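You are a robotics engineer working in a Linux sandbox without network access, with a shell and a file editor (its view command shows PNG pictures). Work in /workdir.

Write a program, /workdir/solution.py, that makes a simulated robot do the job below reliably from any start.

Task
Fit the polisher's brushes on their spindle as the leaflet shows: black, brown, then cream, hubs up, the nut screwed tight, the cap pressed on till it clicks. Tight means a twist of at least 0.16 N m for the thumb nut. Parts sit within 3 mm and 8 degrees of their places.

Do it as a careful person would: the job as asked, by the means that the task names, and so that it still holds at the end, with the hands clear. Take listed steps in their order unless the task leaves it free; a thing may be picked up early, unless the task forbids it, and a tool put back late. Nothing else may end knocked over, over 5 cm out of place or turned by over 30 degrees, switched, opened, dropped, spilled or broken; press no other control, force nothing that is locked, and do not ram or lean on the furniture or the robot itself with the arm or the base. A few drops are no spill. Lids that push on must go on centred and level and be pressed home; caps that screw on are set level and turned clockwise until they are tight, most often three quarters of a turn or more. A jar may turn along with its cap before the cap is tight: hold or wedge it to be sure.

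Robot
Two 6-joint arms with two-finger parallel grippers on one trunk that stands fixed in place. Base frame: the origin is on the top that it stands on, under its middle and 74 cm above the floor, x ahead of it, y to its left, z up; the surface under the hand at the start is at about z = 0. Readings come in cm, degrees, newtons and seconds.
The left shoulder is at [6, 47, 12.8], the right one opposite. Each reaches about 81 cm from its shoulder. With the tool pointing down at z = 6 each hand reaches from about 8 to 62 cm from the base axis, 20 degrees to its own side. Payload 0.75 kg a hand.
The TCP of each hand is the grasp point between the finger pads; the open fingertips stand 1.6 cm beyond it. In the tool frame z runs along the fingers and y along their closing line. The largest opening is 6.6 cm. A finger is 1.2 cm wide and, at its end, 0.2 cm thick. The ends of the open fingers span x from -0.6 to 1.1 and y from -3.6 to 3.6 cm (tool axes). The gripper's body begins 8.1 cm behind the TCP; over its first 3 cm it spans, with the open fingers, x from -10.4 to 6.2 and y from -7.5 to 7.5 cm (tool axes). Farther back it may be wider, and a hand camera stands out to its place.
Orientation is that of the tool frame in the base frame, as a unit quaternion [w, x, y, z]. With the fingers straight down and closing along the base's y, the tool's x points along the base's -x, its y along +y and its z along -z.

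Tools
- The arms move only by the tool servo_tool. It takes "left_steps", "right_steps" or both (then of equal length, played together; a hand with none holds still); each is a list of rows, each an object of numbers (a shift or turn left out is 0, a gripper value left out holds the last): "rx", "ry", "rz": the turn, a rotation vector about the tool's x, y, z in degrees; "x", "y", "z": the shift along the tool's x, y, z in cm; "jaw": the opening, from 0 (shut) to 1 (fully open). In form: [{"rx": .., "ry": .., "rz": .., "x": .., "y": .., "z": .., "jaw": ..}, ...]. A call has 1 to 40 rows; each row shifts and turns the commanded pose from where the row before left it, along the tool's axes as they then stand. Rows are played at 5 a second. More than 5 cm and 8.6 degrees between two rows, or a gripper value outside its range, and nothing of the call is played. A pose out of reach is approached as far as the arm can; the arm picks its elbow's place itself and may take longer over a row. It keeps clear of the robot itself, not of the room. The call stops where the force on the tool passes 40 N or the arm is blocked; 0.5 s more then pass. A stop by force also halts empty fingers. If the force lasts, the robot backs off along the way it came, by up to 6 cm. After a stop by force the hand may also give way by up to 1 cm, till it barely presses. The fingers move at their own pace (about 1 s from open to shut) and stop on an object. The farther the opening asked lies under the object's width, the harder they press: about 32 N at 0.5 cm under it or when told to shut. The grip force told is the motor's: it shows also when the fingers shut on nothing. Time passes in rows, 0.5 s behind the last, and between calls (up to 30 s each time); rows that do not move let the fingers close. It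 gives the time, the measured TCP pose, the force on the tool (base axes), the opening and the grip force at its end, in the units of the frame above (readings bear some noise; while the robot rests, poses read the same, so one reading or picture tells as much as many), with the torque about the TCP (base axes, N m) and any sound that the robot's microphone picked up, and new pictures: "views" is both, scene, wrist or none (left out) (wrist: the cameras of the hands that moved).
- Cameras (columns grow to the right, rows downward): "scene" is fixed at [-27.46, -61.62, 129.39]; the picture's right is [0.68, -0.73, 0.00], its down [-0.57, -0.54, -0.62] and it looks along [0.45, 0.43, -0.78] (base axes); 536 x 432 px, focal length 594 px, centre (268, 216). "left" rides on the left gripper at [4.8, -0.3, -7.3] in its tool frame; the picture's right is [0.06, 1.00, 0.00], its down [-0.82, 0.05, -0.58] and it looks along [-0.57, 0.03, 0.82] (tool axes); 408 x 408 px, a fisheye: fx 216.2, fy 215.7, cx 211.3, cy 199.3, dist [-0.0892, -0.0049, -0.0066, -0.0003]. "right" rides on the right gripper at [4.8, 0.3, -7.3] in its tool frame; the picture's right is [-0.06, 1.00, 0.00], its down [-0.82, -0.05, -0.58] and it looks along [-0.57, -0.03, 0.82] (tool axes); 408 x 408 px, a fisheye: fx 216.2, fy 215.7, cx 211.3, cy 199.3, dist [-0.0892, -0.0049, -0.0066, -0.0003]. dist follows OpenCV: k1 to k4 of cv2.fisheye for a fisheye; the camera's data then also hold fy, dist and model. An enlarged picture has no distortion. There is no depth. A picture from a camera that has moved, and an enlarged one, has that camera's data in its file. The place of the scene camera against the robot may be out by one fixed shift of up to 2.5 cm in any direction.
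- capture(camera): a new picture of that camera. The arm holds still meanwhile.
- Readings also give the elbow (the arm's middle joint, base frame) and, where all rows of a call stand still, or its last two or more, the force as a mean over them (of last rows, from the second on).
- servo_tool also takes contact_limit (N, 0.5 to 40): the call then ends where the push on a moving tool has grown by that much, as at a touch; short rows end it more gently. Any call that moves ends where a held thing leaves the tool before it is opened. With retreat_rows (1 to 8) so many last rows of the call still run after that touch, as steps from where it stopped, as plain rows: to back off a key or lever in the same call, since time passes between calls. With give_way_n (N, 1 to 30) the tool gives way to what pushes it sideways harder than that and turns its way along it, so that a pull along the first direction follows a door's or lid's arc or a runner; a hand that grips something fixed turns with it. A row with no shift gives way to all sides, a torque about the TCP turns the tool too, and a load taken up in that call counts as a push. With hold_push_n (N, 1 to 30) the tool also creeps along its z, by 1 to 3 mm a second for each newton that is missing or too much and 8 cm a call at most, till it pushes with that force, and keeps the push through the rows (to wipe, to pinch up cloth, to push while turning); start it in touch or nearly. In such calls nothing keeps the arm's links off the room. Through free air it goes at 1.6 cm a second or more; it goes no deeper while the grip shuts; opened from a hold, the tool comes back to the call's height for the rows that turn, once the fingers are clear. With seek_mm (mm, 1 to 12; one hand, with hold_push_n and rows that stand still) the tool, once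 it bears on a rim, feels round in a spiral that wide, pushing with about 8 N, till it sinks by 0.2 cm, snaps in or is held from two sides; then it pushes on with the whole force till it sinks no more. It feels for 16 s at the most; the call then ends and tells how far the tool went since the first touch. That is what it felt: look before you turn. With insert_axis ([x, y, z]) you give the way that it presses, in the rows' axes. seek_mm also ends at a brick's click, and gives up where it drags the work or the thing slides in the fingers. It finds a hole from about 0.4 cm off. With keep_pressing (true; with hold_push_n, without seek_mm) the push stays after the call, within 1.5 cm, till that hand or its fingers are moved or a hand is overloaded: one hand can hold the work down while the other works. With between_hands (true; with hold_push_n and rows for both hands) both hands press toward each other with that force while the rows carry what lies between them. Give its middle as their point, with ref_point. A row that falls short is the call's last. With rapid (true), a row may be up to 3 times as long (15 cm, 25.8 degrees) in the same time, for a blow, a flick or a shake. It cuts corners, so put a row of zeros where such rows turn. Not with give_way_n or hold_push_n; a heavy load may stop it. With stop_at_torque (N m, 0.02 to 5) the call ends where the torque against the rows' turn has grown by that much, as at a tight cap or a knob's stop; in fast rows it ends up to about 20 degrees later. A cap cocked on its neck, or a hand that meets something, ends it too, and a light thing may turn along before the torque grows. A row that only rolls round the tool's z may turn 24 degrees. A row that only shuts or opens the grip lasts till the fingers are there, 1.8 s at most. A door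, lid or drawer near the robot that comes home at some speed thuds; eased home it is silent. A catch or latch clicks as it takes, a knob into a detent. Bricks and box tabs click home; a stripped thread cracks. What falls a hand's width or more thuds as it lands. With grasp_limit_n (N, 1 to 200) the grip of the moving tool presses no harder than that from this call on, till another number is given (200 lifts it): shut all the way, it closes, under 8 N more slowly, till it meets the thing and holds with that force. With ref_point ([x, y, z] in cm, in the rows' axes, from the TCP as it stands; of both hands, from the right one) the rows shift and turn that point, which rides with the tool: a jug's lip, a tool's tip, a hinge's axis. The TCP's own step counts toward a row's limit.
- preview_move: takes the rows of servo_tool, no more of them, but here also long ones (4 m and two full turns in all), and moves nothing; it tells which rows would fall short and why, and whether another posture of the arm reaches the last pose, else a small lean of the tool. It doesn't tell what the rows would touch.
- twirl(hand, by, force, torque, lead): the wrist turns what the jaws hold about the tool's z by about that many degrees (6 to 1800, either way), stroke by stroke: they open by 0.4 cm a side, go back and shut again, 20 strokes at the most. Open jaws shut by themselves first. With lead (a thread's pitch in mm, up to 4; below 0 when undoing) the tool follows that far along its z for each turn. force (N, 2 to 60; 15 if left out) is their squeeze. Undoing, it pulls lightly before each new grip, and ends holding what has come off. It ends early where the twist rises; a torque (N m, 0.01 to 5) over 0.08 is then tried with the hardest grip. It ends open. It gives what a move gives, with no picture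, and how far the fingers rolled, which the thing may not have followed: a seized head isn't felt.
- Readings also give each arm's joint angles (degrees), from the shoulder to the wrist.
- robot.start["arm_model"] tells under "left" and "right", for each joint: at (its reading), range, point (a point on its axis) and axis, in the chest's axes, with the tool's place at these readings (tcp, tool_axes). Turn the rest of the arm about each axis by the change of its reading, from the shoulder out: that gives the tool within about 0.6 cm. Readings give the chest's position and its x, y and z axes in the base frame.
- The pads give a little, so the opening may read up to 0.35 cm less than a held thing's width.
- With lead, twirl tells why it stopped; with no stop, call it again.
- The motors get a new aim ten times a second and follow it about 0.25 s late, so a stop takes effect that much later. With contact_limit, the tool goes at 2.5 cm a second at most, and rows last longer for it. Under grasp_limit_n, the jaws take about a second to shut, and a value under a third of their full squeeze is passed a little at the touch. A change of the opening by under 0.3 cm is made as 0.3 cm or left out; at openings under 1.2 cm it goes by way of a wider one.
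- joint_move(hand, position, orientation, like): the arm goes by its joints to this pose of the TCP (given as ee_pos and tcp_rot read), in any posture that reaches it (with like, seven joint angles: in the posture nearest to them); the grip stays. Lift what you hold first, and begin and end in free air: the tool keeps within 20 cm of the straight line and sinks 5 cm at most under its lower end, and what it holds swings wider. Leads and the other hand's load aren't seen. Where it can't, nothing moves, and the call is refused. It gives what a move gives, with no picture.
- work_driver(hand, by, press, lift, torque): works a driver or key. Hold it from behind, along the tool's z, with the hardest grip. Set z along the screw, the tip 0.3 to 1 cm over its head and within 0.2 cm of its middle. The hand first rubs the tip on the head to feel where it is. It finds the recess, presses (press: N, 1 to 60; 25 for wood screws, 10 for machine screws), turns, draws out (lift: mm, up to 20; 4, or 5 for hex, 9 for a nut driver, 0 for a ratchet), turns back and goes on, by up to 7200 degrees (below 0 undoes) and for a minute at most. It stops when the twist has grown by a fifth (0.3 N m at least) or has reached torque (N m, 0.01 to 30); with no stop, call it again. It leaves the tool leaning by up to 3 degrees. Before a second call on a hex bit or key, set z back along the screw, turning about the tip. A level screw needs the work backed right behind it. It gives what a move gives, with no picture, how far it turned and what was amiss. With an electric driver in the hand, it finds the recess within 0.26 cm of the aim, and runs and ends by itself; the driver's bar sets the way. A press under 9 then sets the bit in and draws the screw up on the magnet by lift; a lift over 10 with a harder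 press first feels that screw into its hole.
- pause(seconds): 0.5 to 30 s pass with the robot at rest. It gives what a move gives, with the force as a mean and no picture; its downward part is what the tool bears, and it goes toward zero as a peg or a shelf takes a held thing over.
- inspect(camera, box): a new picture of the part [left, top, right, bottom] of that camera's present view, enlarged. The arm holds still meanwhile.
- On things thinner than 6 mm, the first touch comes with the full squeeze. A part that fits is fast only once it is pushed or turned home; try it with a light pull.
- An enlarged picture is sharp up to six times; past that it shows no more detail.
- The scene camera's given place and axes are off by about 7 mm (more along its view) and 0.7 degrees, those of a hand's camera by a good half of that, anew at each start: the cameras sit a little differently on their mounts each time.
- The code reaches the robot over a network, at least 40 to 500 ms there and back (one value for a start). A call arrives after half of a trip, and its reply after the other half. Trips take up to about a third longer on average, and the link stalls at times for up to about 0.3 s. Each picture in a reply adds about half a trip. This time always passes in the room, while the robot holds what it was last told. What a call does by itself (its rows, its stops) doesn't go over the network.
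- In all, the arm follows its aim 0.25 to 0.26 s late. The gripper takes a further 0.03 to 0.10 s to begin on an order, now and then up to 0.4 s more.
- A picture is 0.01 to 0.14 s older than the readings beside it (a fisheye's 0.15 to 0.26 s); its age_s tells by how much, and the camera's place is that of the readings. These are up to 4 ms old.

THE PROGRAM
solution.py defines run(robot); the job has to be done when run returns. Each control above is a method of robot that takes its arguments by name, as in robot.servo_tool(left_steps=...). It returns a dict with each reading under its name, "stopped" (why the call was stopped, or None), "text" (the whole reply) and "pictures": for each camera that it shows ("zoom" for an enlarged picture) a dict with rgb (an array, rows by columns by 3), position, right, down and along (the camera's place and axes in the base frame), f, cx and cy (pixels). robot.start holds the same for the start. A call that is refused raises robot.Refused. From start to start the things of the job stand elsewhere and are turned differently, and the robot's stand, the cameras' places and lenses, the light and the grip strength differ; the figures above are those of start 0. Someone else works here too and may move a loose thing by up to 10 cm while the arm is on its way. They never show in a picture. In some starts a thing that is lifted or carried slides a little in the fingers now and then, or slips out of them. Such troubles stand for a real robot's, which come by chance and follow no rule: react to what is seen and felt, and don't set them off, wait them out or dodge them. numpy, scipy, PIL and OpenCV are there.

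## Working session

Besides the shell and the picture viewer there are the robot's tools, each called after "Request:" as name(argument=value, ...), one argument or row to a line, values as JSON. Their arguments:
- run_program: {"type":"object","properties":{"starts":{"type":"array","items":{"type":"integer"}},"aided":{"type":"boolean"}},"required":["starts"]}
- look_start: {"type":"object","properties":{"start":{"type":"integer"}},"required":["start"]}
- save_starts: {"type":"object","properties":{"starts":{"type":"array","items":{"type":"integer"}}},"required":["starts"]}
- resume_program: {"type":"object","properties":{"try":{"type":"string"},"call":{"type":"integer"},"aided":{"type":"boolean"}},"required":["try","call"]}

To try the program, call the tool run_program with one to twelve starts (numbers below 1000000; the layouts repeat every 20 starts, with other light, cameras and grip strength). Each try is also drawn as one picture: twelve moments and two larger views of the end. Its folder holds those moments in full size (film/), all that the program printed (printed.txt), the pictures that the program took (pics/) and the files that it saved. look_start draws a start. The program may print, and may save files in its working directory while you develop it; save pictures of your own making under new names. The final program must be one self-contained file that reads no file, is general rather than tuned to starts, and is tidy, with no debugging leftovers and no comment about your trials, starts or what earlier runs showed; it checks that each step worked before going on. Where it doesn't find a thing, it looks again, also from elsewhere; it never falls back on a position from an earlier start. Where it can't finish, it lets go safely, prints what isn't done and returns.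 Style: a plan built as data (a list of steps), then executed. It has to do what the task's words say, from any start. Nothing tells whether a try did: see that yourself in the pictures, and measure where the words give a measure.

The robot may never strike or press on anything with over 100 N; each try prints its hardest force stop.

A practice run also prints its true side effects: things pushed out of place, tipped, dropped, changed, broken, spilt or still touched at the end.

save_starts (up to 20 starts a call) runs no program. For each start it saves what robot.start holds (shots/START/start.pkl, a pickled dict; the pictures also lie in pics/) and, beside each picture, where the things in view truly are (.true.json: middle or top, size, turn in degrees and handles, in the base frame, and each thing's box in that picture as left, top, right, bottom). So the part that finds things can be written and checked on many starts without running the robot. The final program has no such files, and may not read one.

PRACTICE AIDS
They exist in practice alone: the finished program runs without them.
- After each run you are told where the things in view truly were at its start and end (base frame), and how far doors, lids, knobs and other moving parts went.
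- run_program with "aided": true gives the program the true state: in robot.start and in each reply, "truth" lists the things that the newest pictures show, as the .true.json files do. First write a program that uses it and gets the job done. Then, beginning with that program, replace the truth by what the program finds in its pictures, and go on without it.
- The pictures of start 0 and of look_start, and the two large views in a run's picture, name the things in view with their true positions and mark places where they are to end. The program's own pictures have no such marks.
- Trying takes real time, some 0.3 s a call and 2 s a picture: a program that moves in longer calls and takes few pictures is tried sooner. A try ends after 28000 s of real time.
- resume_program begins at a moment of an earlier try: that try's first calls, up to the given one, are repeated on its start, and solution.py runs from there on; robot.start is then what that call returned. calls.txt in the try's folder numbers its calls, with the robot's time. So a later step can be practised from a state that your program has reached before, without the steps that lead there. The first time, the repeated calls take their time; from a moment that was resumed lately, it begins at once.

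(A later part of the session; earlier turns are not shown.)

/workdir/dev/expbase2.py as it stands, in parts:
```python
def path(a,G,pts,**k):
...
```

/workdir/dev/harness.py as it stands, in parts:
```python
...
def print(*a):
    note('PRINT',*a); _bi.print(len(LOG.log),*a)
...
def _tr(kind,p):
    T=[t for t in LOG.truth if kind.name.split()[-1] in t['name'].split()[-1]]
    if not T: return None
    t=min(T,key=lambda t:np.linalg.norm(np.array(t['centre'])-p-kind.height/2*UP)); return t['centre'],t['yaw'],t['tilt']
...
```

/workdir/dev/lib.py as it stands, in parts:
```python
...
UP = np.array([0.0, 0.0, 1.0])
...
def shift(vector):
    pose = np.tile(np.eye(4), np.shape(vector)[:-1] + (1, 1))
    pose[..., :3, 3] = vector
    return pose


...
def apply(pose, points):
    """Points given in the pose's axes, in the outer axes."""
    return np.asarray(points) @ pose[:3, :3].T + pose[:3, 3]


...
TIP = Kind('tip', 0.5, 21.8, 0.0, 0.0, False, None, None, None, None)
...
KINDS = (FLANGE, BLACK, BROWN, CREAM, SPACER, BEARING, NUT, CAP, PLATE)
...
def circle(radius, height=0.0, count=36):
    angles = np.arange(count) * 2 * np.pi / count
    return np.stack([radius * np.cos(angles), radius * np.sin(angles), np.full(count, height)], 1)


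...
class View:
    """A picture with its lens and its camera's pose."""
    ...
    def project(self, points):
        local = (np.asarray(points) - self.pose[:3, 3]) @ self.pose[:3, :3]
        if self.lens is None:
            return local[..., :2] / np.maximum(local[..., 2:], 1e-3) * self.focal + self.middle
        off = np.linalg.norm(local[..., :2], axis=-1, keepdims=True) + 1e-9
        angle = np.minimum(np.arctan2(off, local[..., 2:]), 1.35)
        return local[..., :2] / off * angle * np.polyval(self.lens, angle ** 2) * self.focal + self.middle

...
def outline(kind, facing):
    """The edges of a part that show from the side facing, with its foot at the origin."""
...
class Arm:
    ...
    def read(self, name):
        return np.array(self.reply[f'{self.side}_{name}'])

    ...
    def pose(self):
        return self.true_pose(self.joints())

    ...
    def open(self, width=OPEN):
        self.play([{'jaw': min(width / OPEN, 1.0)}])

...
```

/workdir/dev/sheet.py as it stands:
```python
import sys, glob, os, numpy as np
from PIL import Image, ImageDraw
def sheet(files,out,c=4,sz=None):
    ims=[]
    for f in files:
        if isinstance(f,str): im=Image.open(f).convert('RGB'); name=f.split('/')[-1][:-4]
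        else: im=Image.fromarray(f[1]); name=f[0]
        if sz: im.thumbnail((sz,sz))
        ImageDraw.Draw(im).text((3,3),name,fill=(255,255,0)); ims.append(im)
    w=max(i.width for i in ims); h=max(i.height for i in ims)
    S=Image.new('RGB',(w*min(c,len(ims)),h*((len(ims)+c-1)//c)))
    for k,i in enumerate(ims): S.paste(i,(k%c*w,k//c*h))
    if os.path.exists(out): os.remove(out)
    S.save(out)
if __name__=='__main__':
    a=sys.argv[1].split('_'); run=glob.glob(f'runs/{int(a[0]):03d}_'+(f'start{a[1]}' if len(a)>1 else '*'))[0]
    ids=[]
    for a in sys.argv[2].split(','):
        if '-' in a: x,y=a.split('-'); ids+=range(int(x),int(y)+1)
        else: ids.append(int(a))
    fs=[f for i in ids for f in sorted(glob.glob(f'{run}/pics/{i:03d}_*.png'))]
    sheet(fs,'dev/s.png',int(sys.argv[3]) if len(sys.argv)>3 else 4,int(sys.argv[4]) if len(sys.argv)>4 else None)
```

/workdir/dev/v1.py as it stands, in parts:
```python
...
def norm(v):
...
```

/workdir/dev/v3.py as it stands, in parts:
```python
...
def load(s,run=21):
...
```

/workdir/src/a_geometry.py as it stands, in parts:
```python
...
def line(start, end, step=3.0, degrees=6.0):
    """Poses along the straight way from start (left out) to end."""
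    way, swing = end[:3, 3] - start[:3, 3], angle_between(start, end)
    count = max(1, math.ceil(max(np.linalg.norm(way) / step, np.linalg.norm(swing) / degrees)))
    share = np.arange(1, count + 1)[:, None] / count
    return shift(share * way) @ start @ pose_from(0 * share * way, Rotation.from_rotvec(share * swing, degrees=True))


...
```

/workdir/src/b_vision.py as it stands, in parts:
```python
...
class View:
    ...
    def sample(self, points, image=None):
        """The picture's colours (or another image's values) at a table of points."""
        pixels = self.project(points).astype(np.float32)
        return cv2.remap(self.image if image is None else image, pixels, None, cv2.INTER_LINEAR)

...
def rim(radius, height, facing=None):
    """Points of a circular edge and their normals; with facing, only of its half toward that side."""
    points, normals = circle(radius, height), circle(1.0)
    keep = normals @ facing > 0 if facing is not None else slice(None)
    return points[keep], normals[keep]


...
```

View /workdir/runs/022_start0/film.png

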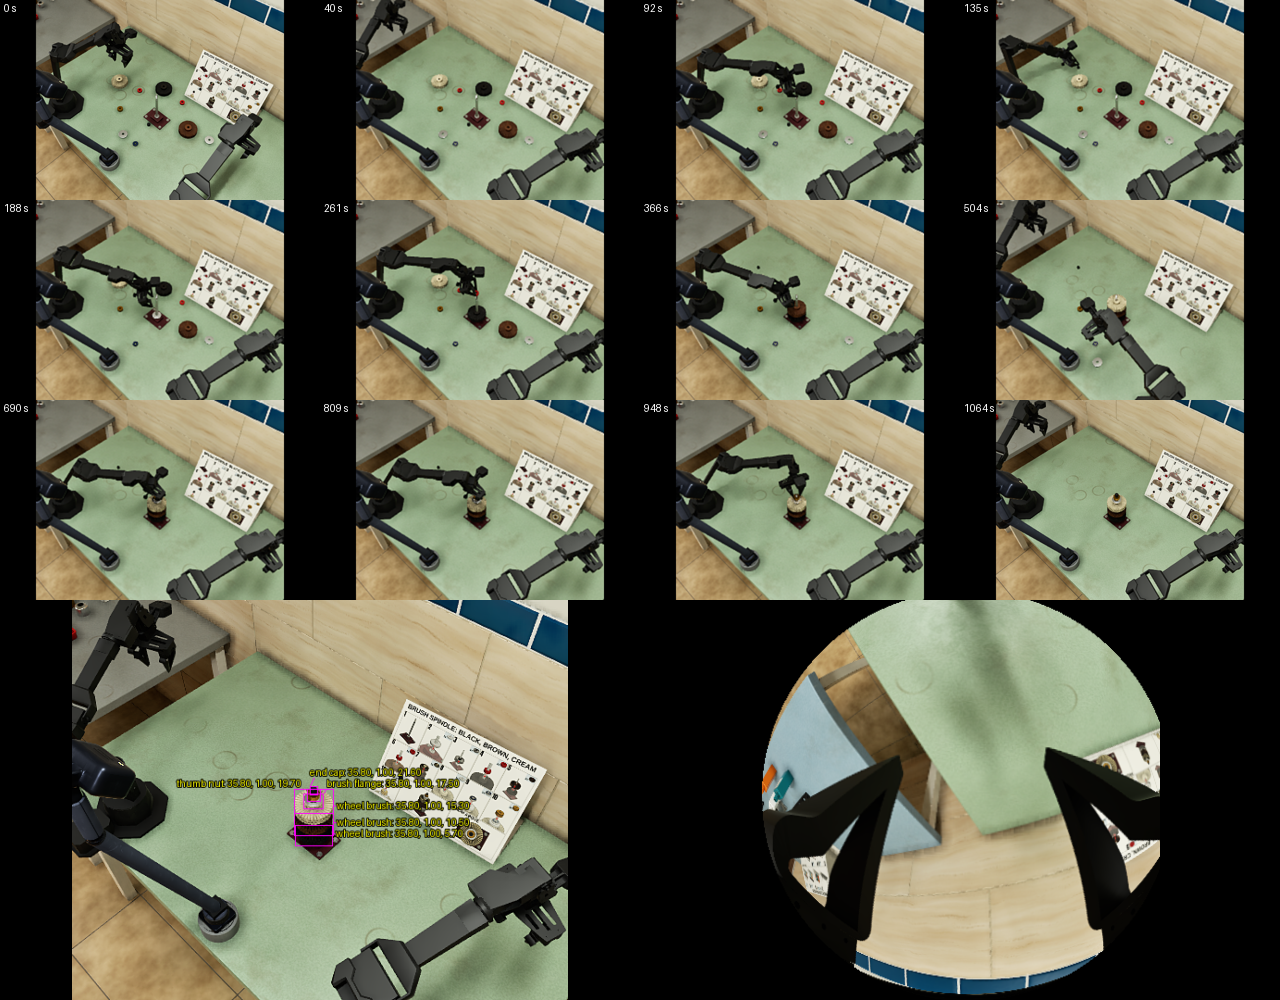

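```bash
cd /workdir && sed -i "s/T=\[t for t in LOG.truth if kind.name.split()\[-1\] in t\['name'\].split()\[-1\]\]/T=[t for t in LOG.truth if (kind.name.split()[-1] in t['name'] and (kind is FLANGE)==('flange' in t['name']))]/" dev/harness.py; cut -c1-200 runs/022_start3/notes.txt | grep -v "settle\| tip " | awk -F'[][]' '$2<50 || $2>225'
```

```text
[47] pick flange left [32.7  -2.12  0.  ] lean 30 swing 8
[229]   close cream brush [ 9.92 14.7   0.  ] -> [ 9.96 14.92  0.34] ([10.2, 14.8, 1.8], -65.0, 0)
[236]   take 3.73 21.7 top in tool [-0.1  -0.02  0.88]
[241]   held cream brush d [ 0.   -0.06  0.02] at [35.63 11.24 23.42] tilt 1.0 yaw 15.0 ([35.7, 11.0, 24.9], -16.0, 1)
[248]   sink 21.2 0.0 [0. 0.] True [-0.   -0.01 21.09] [ 1.4 -0.5  1.5]
[250]   sink 17.35 0 [0 0] True [ 0.06 -0.08 17.2 ] [ 1.6 -2.3  1.3]
[255]   height cream brush 13.5 -> 13.81 ([35.8, 11.0, 15.3], -32.0, 0)
[255] PRINT the cream brush is not in its place
[257] pick flange left [14.37 29.19  0.  ] lean 30 swing -56
[263]   close flange [14.29 29.19  0.  ] -> [14.26 29.   -0.13] ([14.9, 29.2, 0.5], -46.0, 0)
[271]    ! servo_tool stopped in row 1 (left hand): the force on the tool passed its limit at 48 N (the readings are from after the stop); the commanded pose is now the measured one None 
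[275] PRINT stopped in row 1 (left hand): the force on the tool passed its limit at 48 N (the readings are from after the stop); the commanded pose is now the measured one: trying again
[286] pick flange left [14.42 29.15  0.  ] lean 30 swing -56
[291]   close flange [14.3  29.18  0.  ] -> [14.27 29.03 -0.1 ] ([14.9, 29.2, 0.5], -46.0, 0)
[297]   take 4.86 20.1 top in tool [ 0.2  -0.    1.14]
[302]   held flange d [-0.05 -0.    0.22] at [35.53 11.19 23.03] tilt 1.2 yaw 59.2 ([35.5, 11.0, 23.3], 24.0, 1)
[309]   sink 21.2 0.0 [0. 0.] True [ 0.18 -0.01 20.53] [-0.4  0.1  1.5]
[311]   sink 17.35 0 [0 0] True [ 0.27  0.01 17.2 ] [ 0.9 -1.6 10.2]
[315]   height flange 17.1 -> 17.43 ([35.8, 11.0, 17.6], 25.0, 0)
[315] PRINT the flange is not in its place
[317] pick bearing left [28.06  8.96  0.  ] lean 50 swing 48
[323]   close bearing [28.06  8.96  0.  ] -> [28.2   9.19  0.11] ([28.3, 8.9, 0.5], 3.0, 0)
[328]   take 2.81 21.7 top in tool [ 0.15 -0.01  1.  ]
[330] put bearing left [48. 46.  0.]
[333]   held bearing d [-0.09 -0.01  0.13] at [44.77 48.19  6.27] tilt 1.5 yaw 38.5 ([45.3, 47.8, 6.7], -20.0, 1)
[340] pick bearing left [48. 46.  0.] lean 30 swing -16
[346]   close bearing [47.88 45.85  0.  ] -> [48.13 45.82 -0.17] ([48.5, 45.5, 0.5], -19.0, 0)
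[352]   take 2.92 19.8 top in tool [ 0.3  -0.    0.99]
[357]   held bearing d [-0.31  0.4   0.37] at [35.27 12.02 24.17] tilt 0.8 yaw 28.0 ([35.6, 11.3, 24.3], -51.0, 0)
[364]   sink 21.2 0.0 [0. 0.] False [ 0.42  0.08 21.23] [ 3.7 -3.8 12.5]
[366]   held bearing d [ 0.11 -0.21 -0.3 ] at [35.66 11.08 22.06] tilt 0.6 yaw 28.2 ([35.9, 10.6, 22.9], -73.0, 51)
[372]   sink 21.2 0.0 [0. 0.] True [ 0.42  0.03 20.96] [ 3.6 -3.9  8. ]
[375]   sink 18.55 0 [0 0] False [ 0.54  0.02 20.49] [ 2.2 -3.5  9.3]
[379]   height bearing 18.5 -> 20.29 ([38.8, 7.5, 16.3], 142.0, 180)
[379] PRINT the bearing is not in its place
[397]   height bearing 18.0 -> 21.74 ([38.8, 7.5, 16.3], 142.0, 180)
[397] PRINT the bearing is not home
[398] pick thumb nut left [18.39 -6.18  0.  ] lean 30 swing 0
[404]   close thumb nut [18.48 -6.18  0.  ] -> [18.5  -6.03  0.23] ([18.6, -6.0, 0.7], -41.0, 0)
[408]   take 3.32 19.0 top in tool [-0.02 -0.01  0.93]
[413]   held thumb nut d [-0.01 -0.08  0.07] at [35.68 11.32 24.15] tilt 0.4 yaw 26.7 ([35.7, 11.1, 24.7], -14.0, 0)
[418]   sink 21.2 0.0 [0. 0.] True [ 0.19 -0.01 20.54] [ 3.2 -3.8  3. ]
[422]   sink 19.95 0 [0 0] False [ 0.24  0.02 20.03] [-0.4  0.9  9.3]
[426]   height thumb nut 19.9 -> 20.3 ([35.8, 11.0, 20.6], -13.0, 0)
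[426] PRINT the thumb nut is not in its place
[560]    ! servo_tool stopped in row 3 (left hand): the torque grew by the amount asked; the commanded pose is now the measured one None 
[567] pick cap left [23.35  2.26  0.  ] lean 30 swing 0
[573]   close cap [23.48  2.29  0.  ] -> [23.51  2.32  0.02] ([23.6, 2.3, 0.8], 179.0, 0)
[578]   take 1.78 12.6 top in tool [0.07 0.   1.01]
[583]   held cap d [-0.05 -0.03  0.21] at [35.81 11.5  24.06] tilt 0.0 yaw 18.9 ([35.8, 11.3, 24.8], -161.0, 0)
[585]   sink 21.2 0.0 [0. 0.] True [ 0.17  0.02 21.12] [ 2.3 -1.3  2.2]
[587]   sink 20.95 0 [0 0] True [ 0.35 -0.02 20.93] [ 1.9 -0.8 12.8]
[591]   height cap 20.9 -> 21.27 ([35.8, 11.0, 21.7], -156.0, 0)
[591] PRINT the cap is not in its place
[604]    ! servo_tool None snap 
[607] PRINT All steps are done.
```

```bash
cd /workdir && grep "tip \|spindle\|survey" runs/022_start3/notes.txt runs/022_start0/notes.txt | cut -c1-330; cat > dev/ov.py <<'EOF'
import sys,pickle,glob,time; sys.path.insert(0,'dev')
exec(open('dev/lib.py').read())
from sheet import sheet
np.set_printoptions(precision=2,suppress=True,linewidth=200)
KN={k.name:k for k in (*KINDS,TIP)}
def notes(run,s,what=None,kind=None):
    st,log,N=pickle.load(open(f'runs/{run:03d}_start{s}/log.pkl','rb')); out=[]
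    for n in N:
        if what and n['what'] not in what or kind and not any(k in n['kind'] for k in kind): continue
        if n['what']=='tip':
            zs=[r['pictures']['zoom'] for nm,k,r in log[:n['call']] if nm=='inspect']
            p=min(zs,key=lambda p:np.linalg.norm(np.array(p['along'])-n['pose'][:3,2]))
        else: p=[r['pictures']['zoom'] for nm,k,r in log[:n['call']] if nm=='inspect'][-1]
        v=View(p); v.pose=n['pose']; v.rgb=p['rgb']; n['view']=v; n['k']=KN[n['kind']]; n['s']=s; n['run']=run; out.append(n)
    return out
def draw(v,sets,gain=None):
    im=v.rgb.astype(float)
    if gain is None: gain=.7
    im=(255*(im/255)**gain).astype(np.uint8).copy()
    for pts,c in sets:
        for u in v.project(pts): cv2.circle(im,(int(u[0]*16),int(u[1]*16)),16,c,-1,cv2.LINE_AA,4)
    return im
def pts(edges): return np.concatenate([e[0] for e in edges])
if __name__=='__main__':
    ims=[]
    for s in sys.argv[2].split(','):
        N=notes(int(sys.argv[1]),int(s),sys.argv[3].split(','),sys.argv[4].split(',') if len(sys.argv)>4 and sys.argv[4] else None)
        if sys.argv[3]=='tip': N=N[-5:]
        for n in N:
            v,k=n['view'],n['k']
            P=n['res'] if n['what'] in('close','held') else shift(n['res']-k.height*UP) if n['what']=='tip' else shift(n['guess']+n['res']*UP)
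            ims.append((f"{s} {n['call']} {n['what']} {k.name}",draw(v,[(apply(P,pts(outline(k,apply(inv(P),v.pose[:3,3])))),(255,0,255))])))
    sheet(ims,'dev/s.png',int(sys.argv[5]) if len(sys.argv)>5 else 5,int(sys.argv[6]) if len(sys.argv)>6 else 360)
EOF
python3 dev/ov.py 22 0,3 tip
```

```text
runs/022_start3/notes.txt:[46]   tip [35.61 11.43 21.8 ]
runs/022_start3/notes.txt:[46]   tip [35.58 11.39 21.8 ]
runs/022_start3/notes.txt:[46]   tip [35.53 11.41 21.8 ]
runs/022_start3/notes.txt:[46]   tip [35.76 11.29 21.8 ]
runs/022_start3/notes.txt:[46]   tip [35.1  11.21 21.8 ]
runs/022_start3/notes.txt:[46]   tip [35.58 11.37 21.8 ]
runs/022_start3/notes.txt:[46]   tip [35.59 11.35 21.8 ]
runs/022_start3/notes.txt:[46]   tip [35.56 11.38 21.8 ]
runs/022_start3/notes.txt:[46]   tip [35.56 11.39 21.8 ]
runs/022_start3/notes.txt:[46]   tip [35.65 11.23 21.8 ]
runs/022_start0/notes.txt:[46]   tip [36.81  1.92 21.8 ]
runs/022_start0/notes.txt:[46]   tip [36.54  1.43 21.8 ]
runs/022_start0/notes.txt:[46]   tip [36.31  1.68 21.8 ]
runs/022_start0/notes.txt:[46]   tip [36.25  1.63 21.8 ]
runs/022_start0/notes.txt:[46]   tip [36.58  1.5  21.8 ]
runs/022_start0/notes.txt:[46]   tip [36.45  1.42 21.8 ]
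runs/022_start0/notes.txt:[46]   tip [36.53  1.47 21.8 ]
runs/022_start0/notes.txt:[46]   tip [36.47  1.45 21.8 ]
runs/022_start0/notes.txt:[46]   tip [36.47  1.5  21.8 ]
runs/022_start0/notes.txt:[46]   tip [36.57  1.47 21.8 ]
```

View /workdir/dev/s.png

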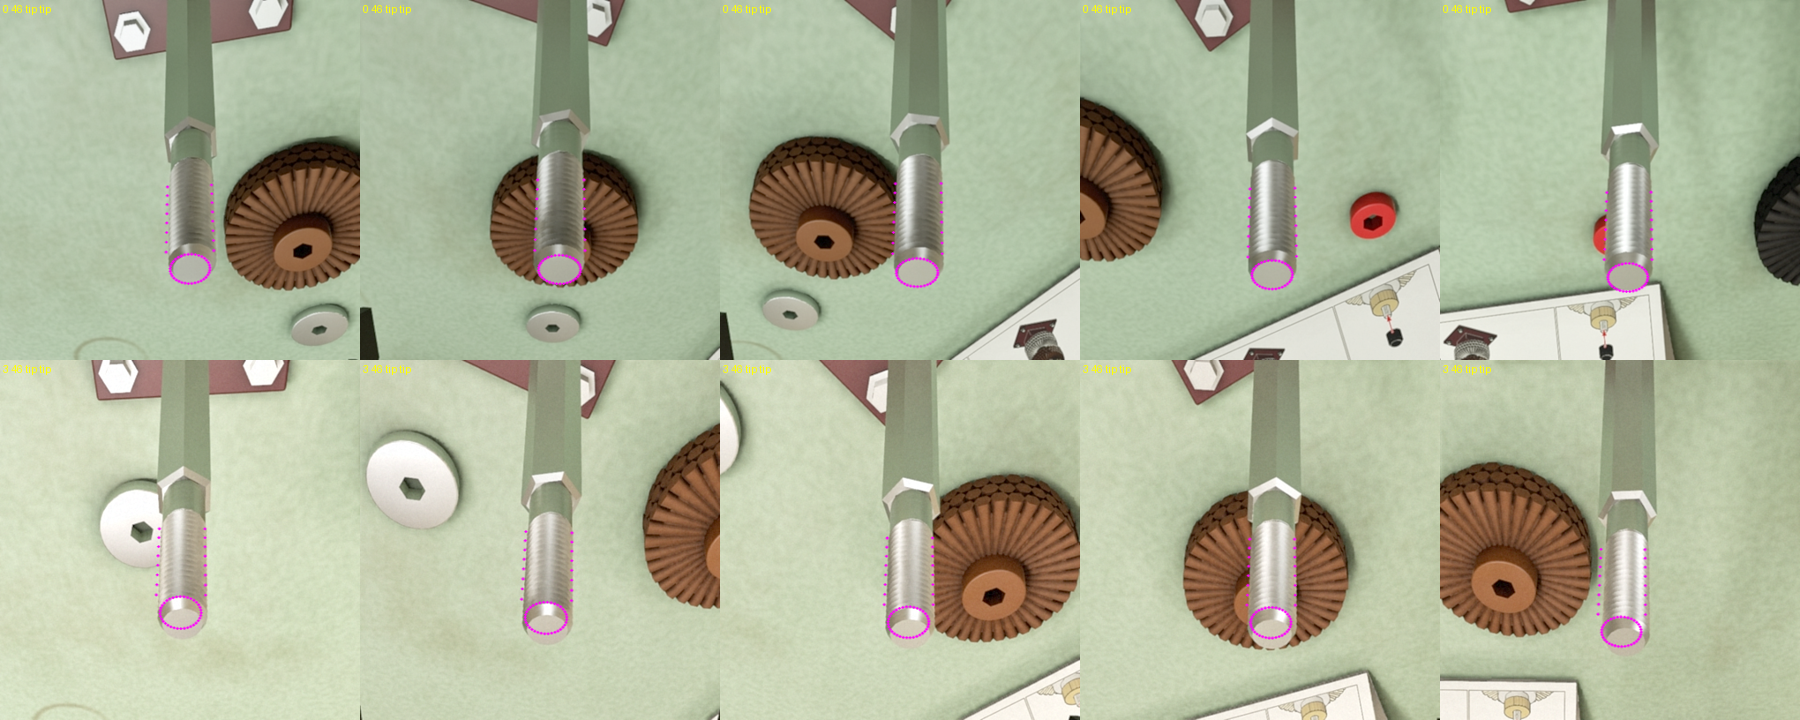

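```bash
cd /workdir && cat > dev/t1.py <<'EOF'
exec(open('dev/ov.py').read().split("if __name__=='__main__':\n    ims")[0])
N=notes(22,0,['tip'])[-5:]
rows=[]
for n in N+notes(22,3,['tip'])[-5:-1:2]:
    v=n['view']; p=n['res']*[1,1,0]; eye=v.pose[:3,3]-p; f=eye*[1,1,0]/np.linalg.norm(eye[:2]); a=np.cross(UP,f)
    # view rectified on the vertical plane through the axis
    G=p+np.arange(22.6,16.4,-.008)[:,None,None]*UP+np.arange(-.9,.9,.008)[None,:,None]*a
    im=np.exp(v.sample(G))-8; im=im.clip(0,255).astype(np.uint8).copy()
    for z in np.arange(17,22.5,.5): cv2.line(im,(0,int((22.6-z)/.008)),(12 if z%1 else 25,int((22.6-z)/.008)),(255,0,0))
    for x in (-.5,.5): cv2.line(im,(int((x+.9)/.008),0),(int((x+.9)/.008),20),(255,0,0))
    rows.append((f"{math.degrees(math.atan2(np.linalg.norm(eye[:2]),eye[2]-21.8)):.0f} {np.linalg.norm(eye[:2]):.1f}",im))
sheet(rows,'dev/s.png',7)
def score(v,edges,P,d):
    p,nm=(np.concatenate(x) for x in zip(*edges)); o,i=(v.sample(apply(P,p+s*d*nm)[None]) for s in (1,-1)); return np.sqrt(np.linalg.norm(o-i,axis=-1)).mean()
def scan(name,fn,A,B):
    S=np.array([[np.mean([score(n['view'],fn(a,b,n['view'].pose[:3,3]-n['res']),shift(n['res']*[1,1,0]),.015) for n in N]) for b in B] for a in A])
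    i,j=np.unravel_index(S.argmax(),S.shape); print(name,A[i].round(3),B[j].round(3),S.max().round(2),np.median(S).round(2))
scan('disc',lambda r,z,f:[rim(r,z)],np.arange(.33,.46,.01),np.arange(21.7,21.9,.01))
scan('chamfer',lambda r,z,f:[rim(r,z,f)],np.arange(.44,.55,.01),np.arange(21.3,21.7,.01))
scan('threadend',lambda r,z,f:[rim(r,z,f)],np.arange(.48,.52,.01),np.arange(18.6,19.3,.01))
scan('seatend',lambda r,z,f:[rim(r,z,f)],np.arange(.48,.52,.01),np.arange(17.8,18.3,.01))
EOF
python3 dev/t1.py
```

```text
disc 0.41 21.8 0.47 0.29
chamfer 0.5 21.61 0.5 0.36
threadend 0.49 19.02 0.57 0.35
seatend 0.48 18.0 0.58 0.36
```

View /workdir/dev/s.png

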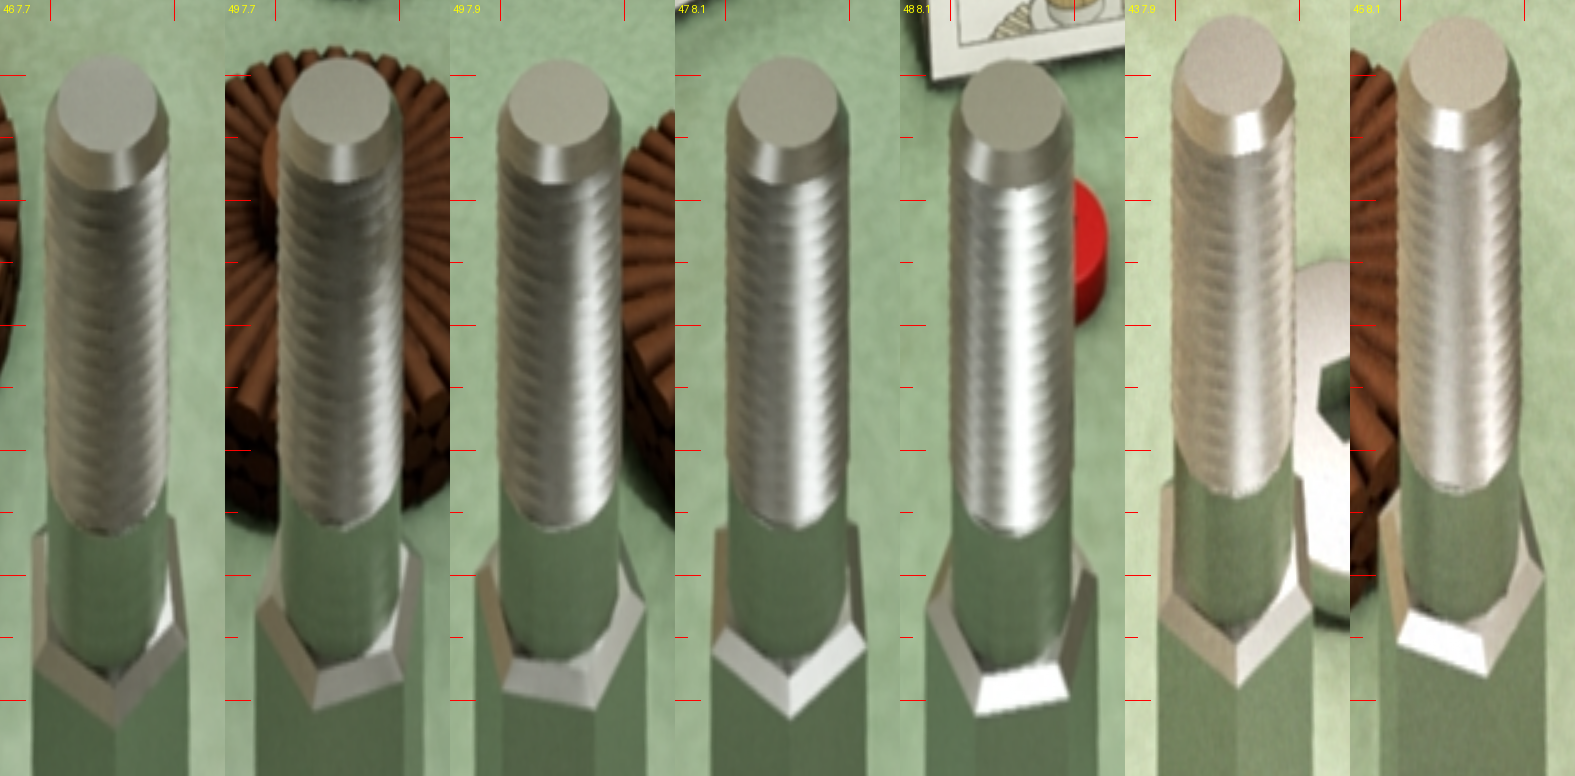

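```bash
cd /workdir && python3 dev/ov.py 22 3,0 held flange,bearing,cap,nut,black,spacer 6 300
```

```text
(no output)
```

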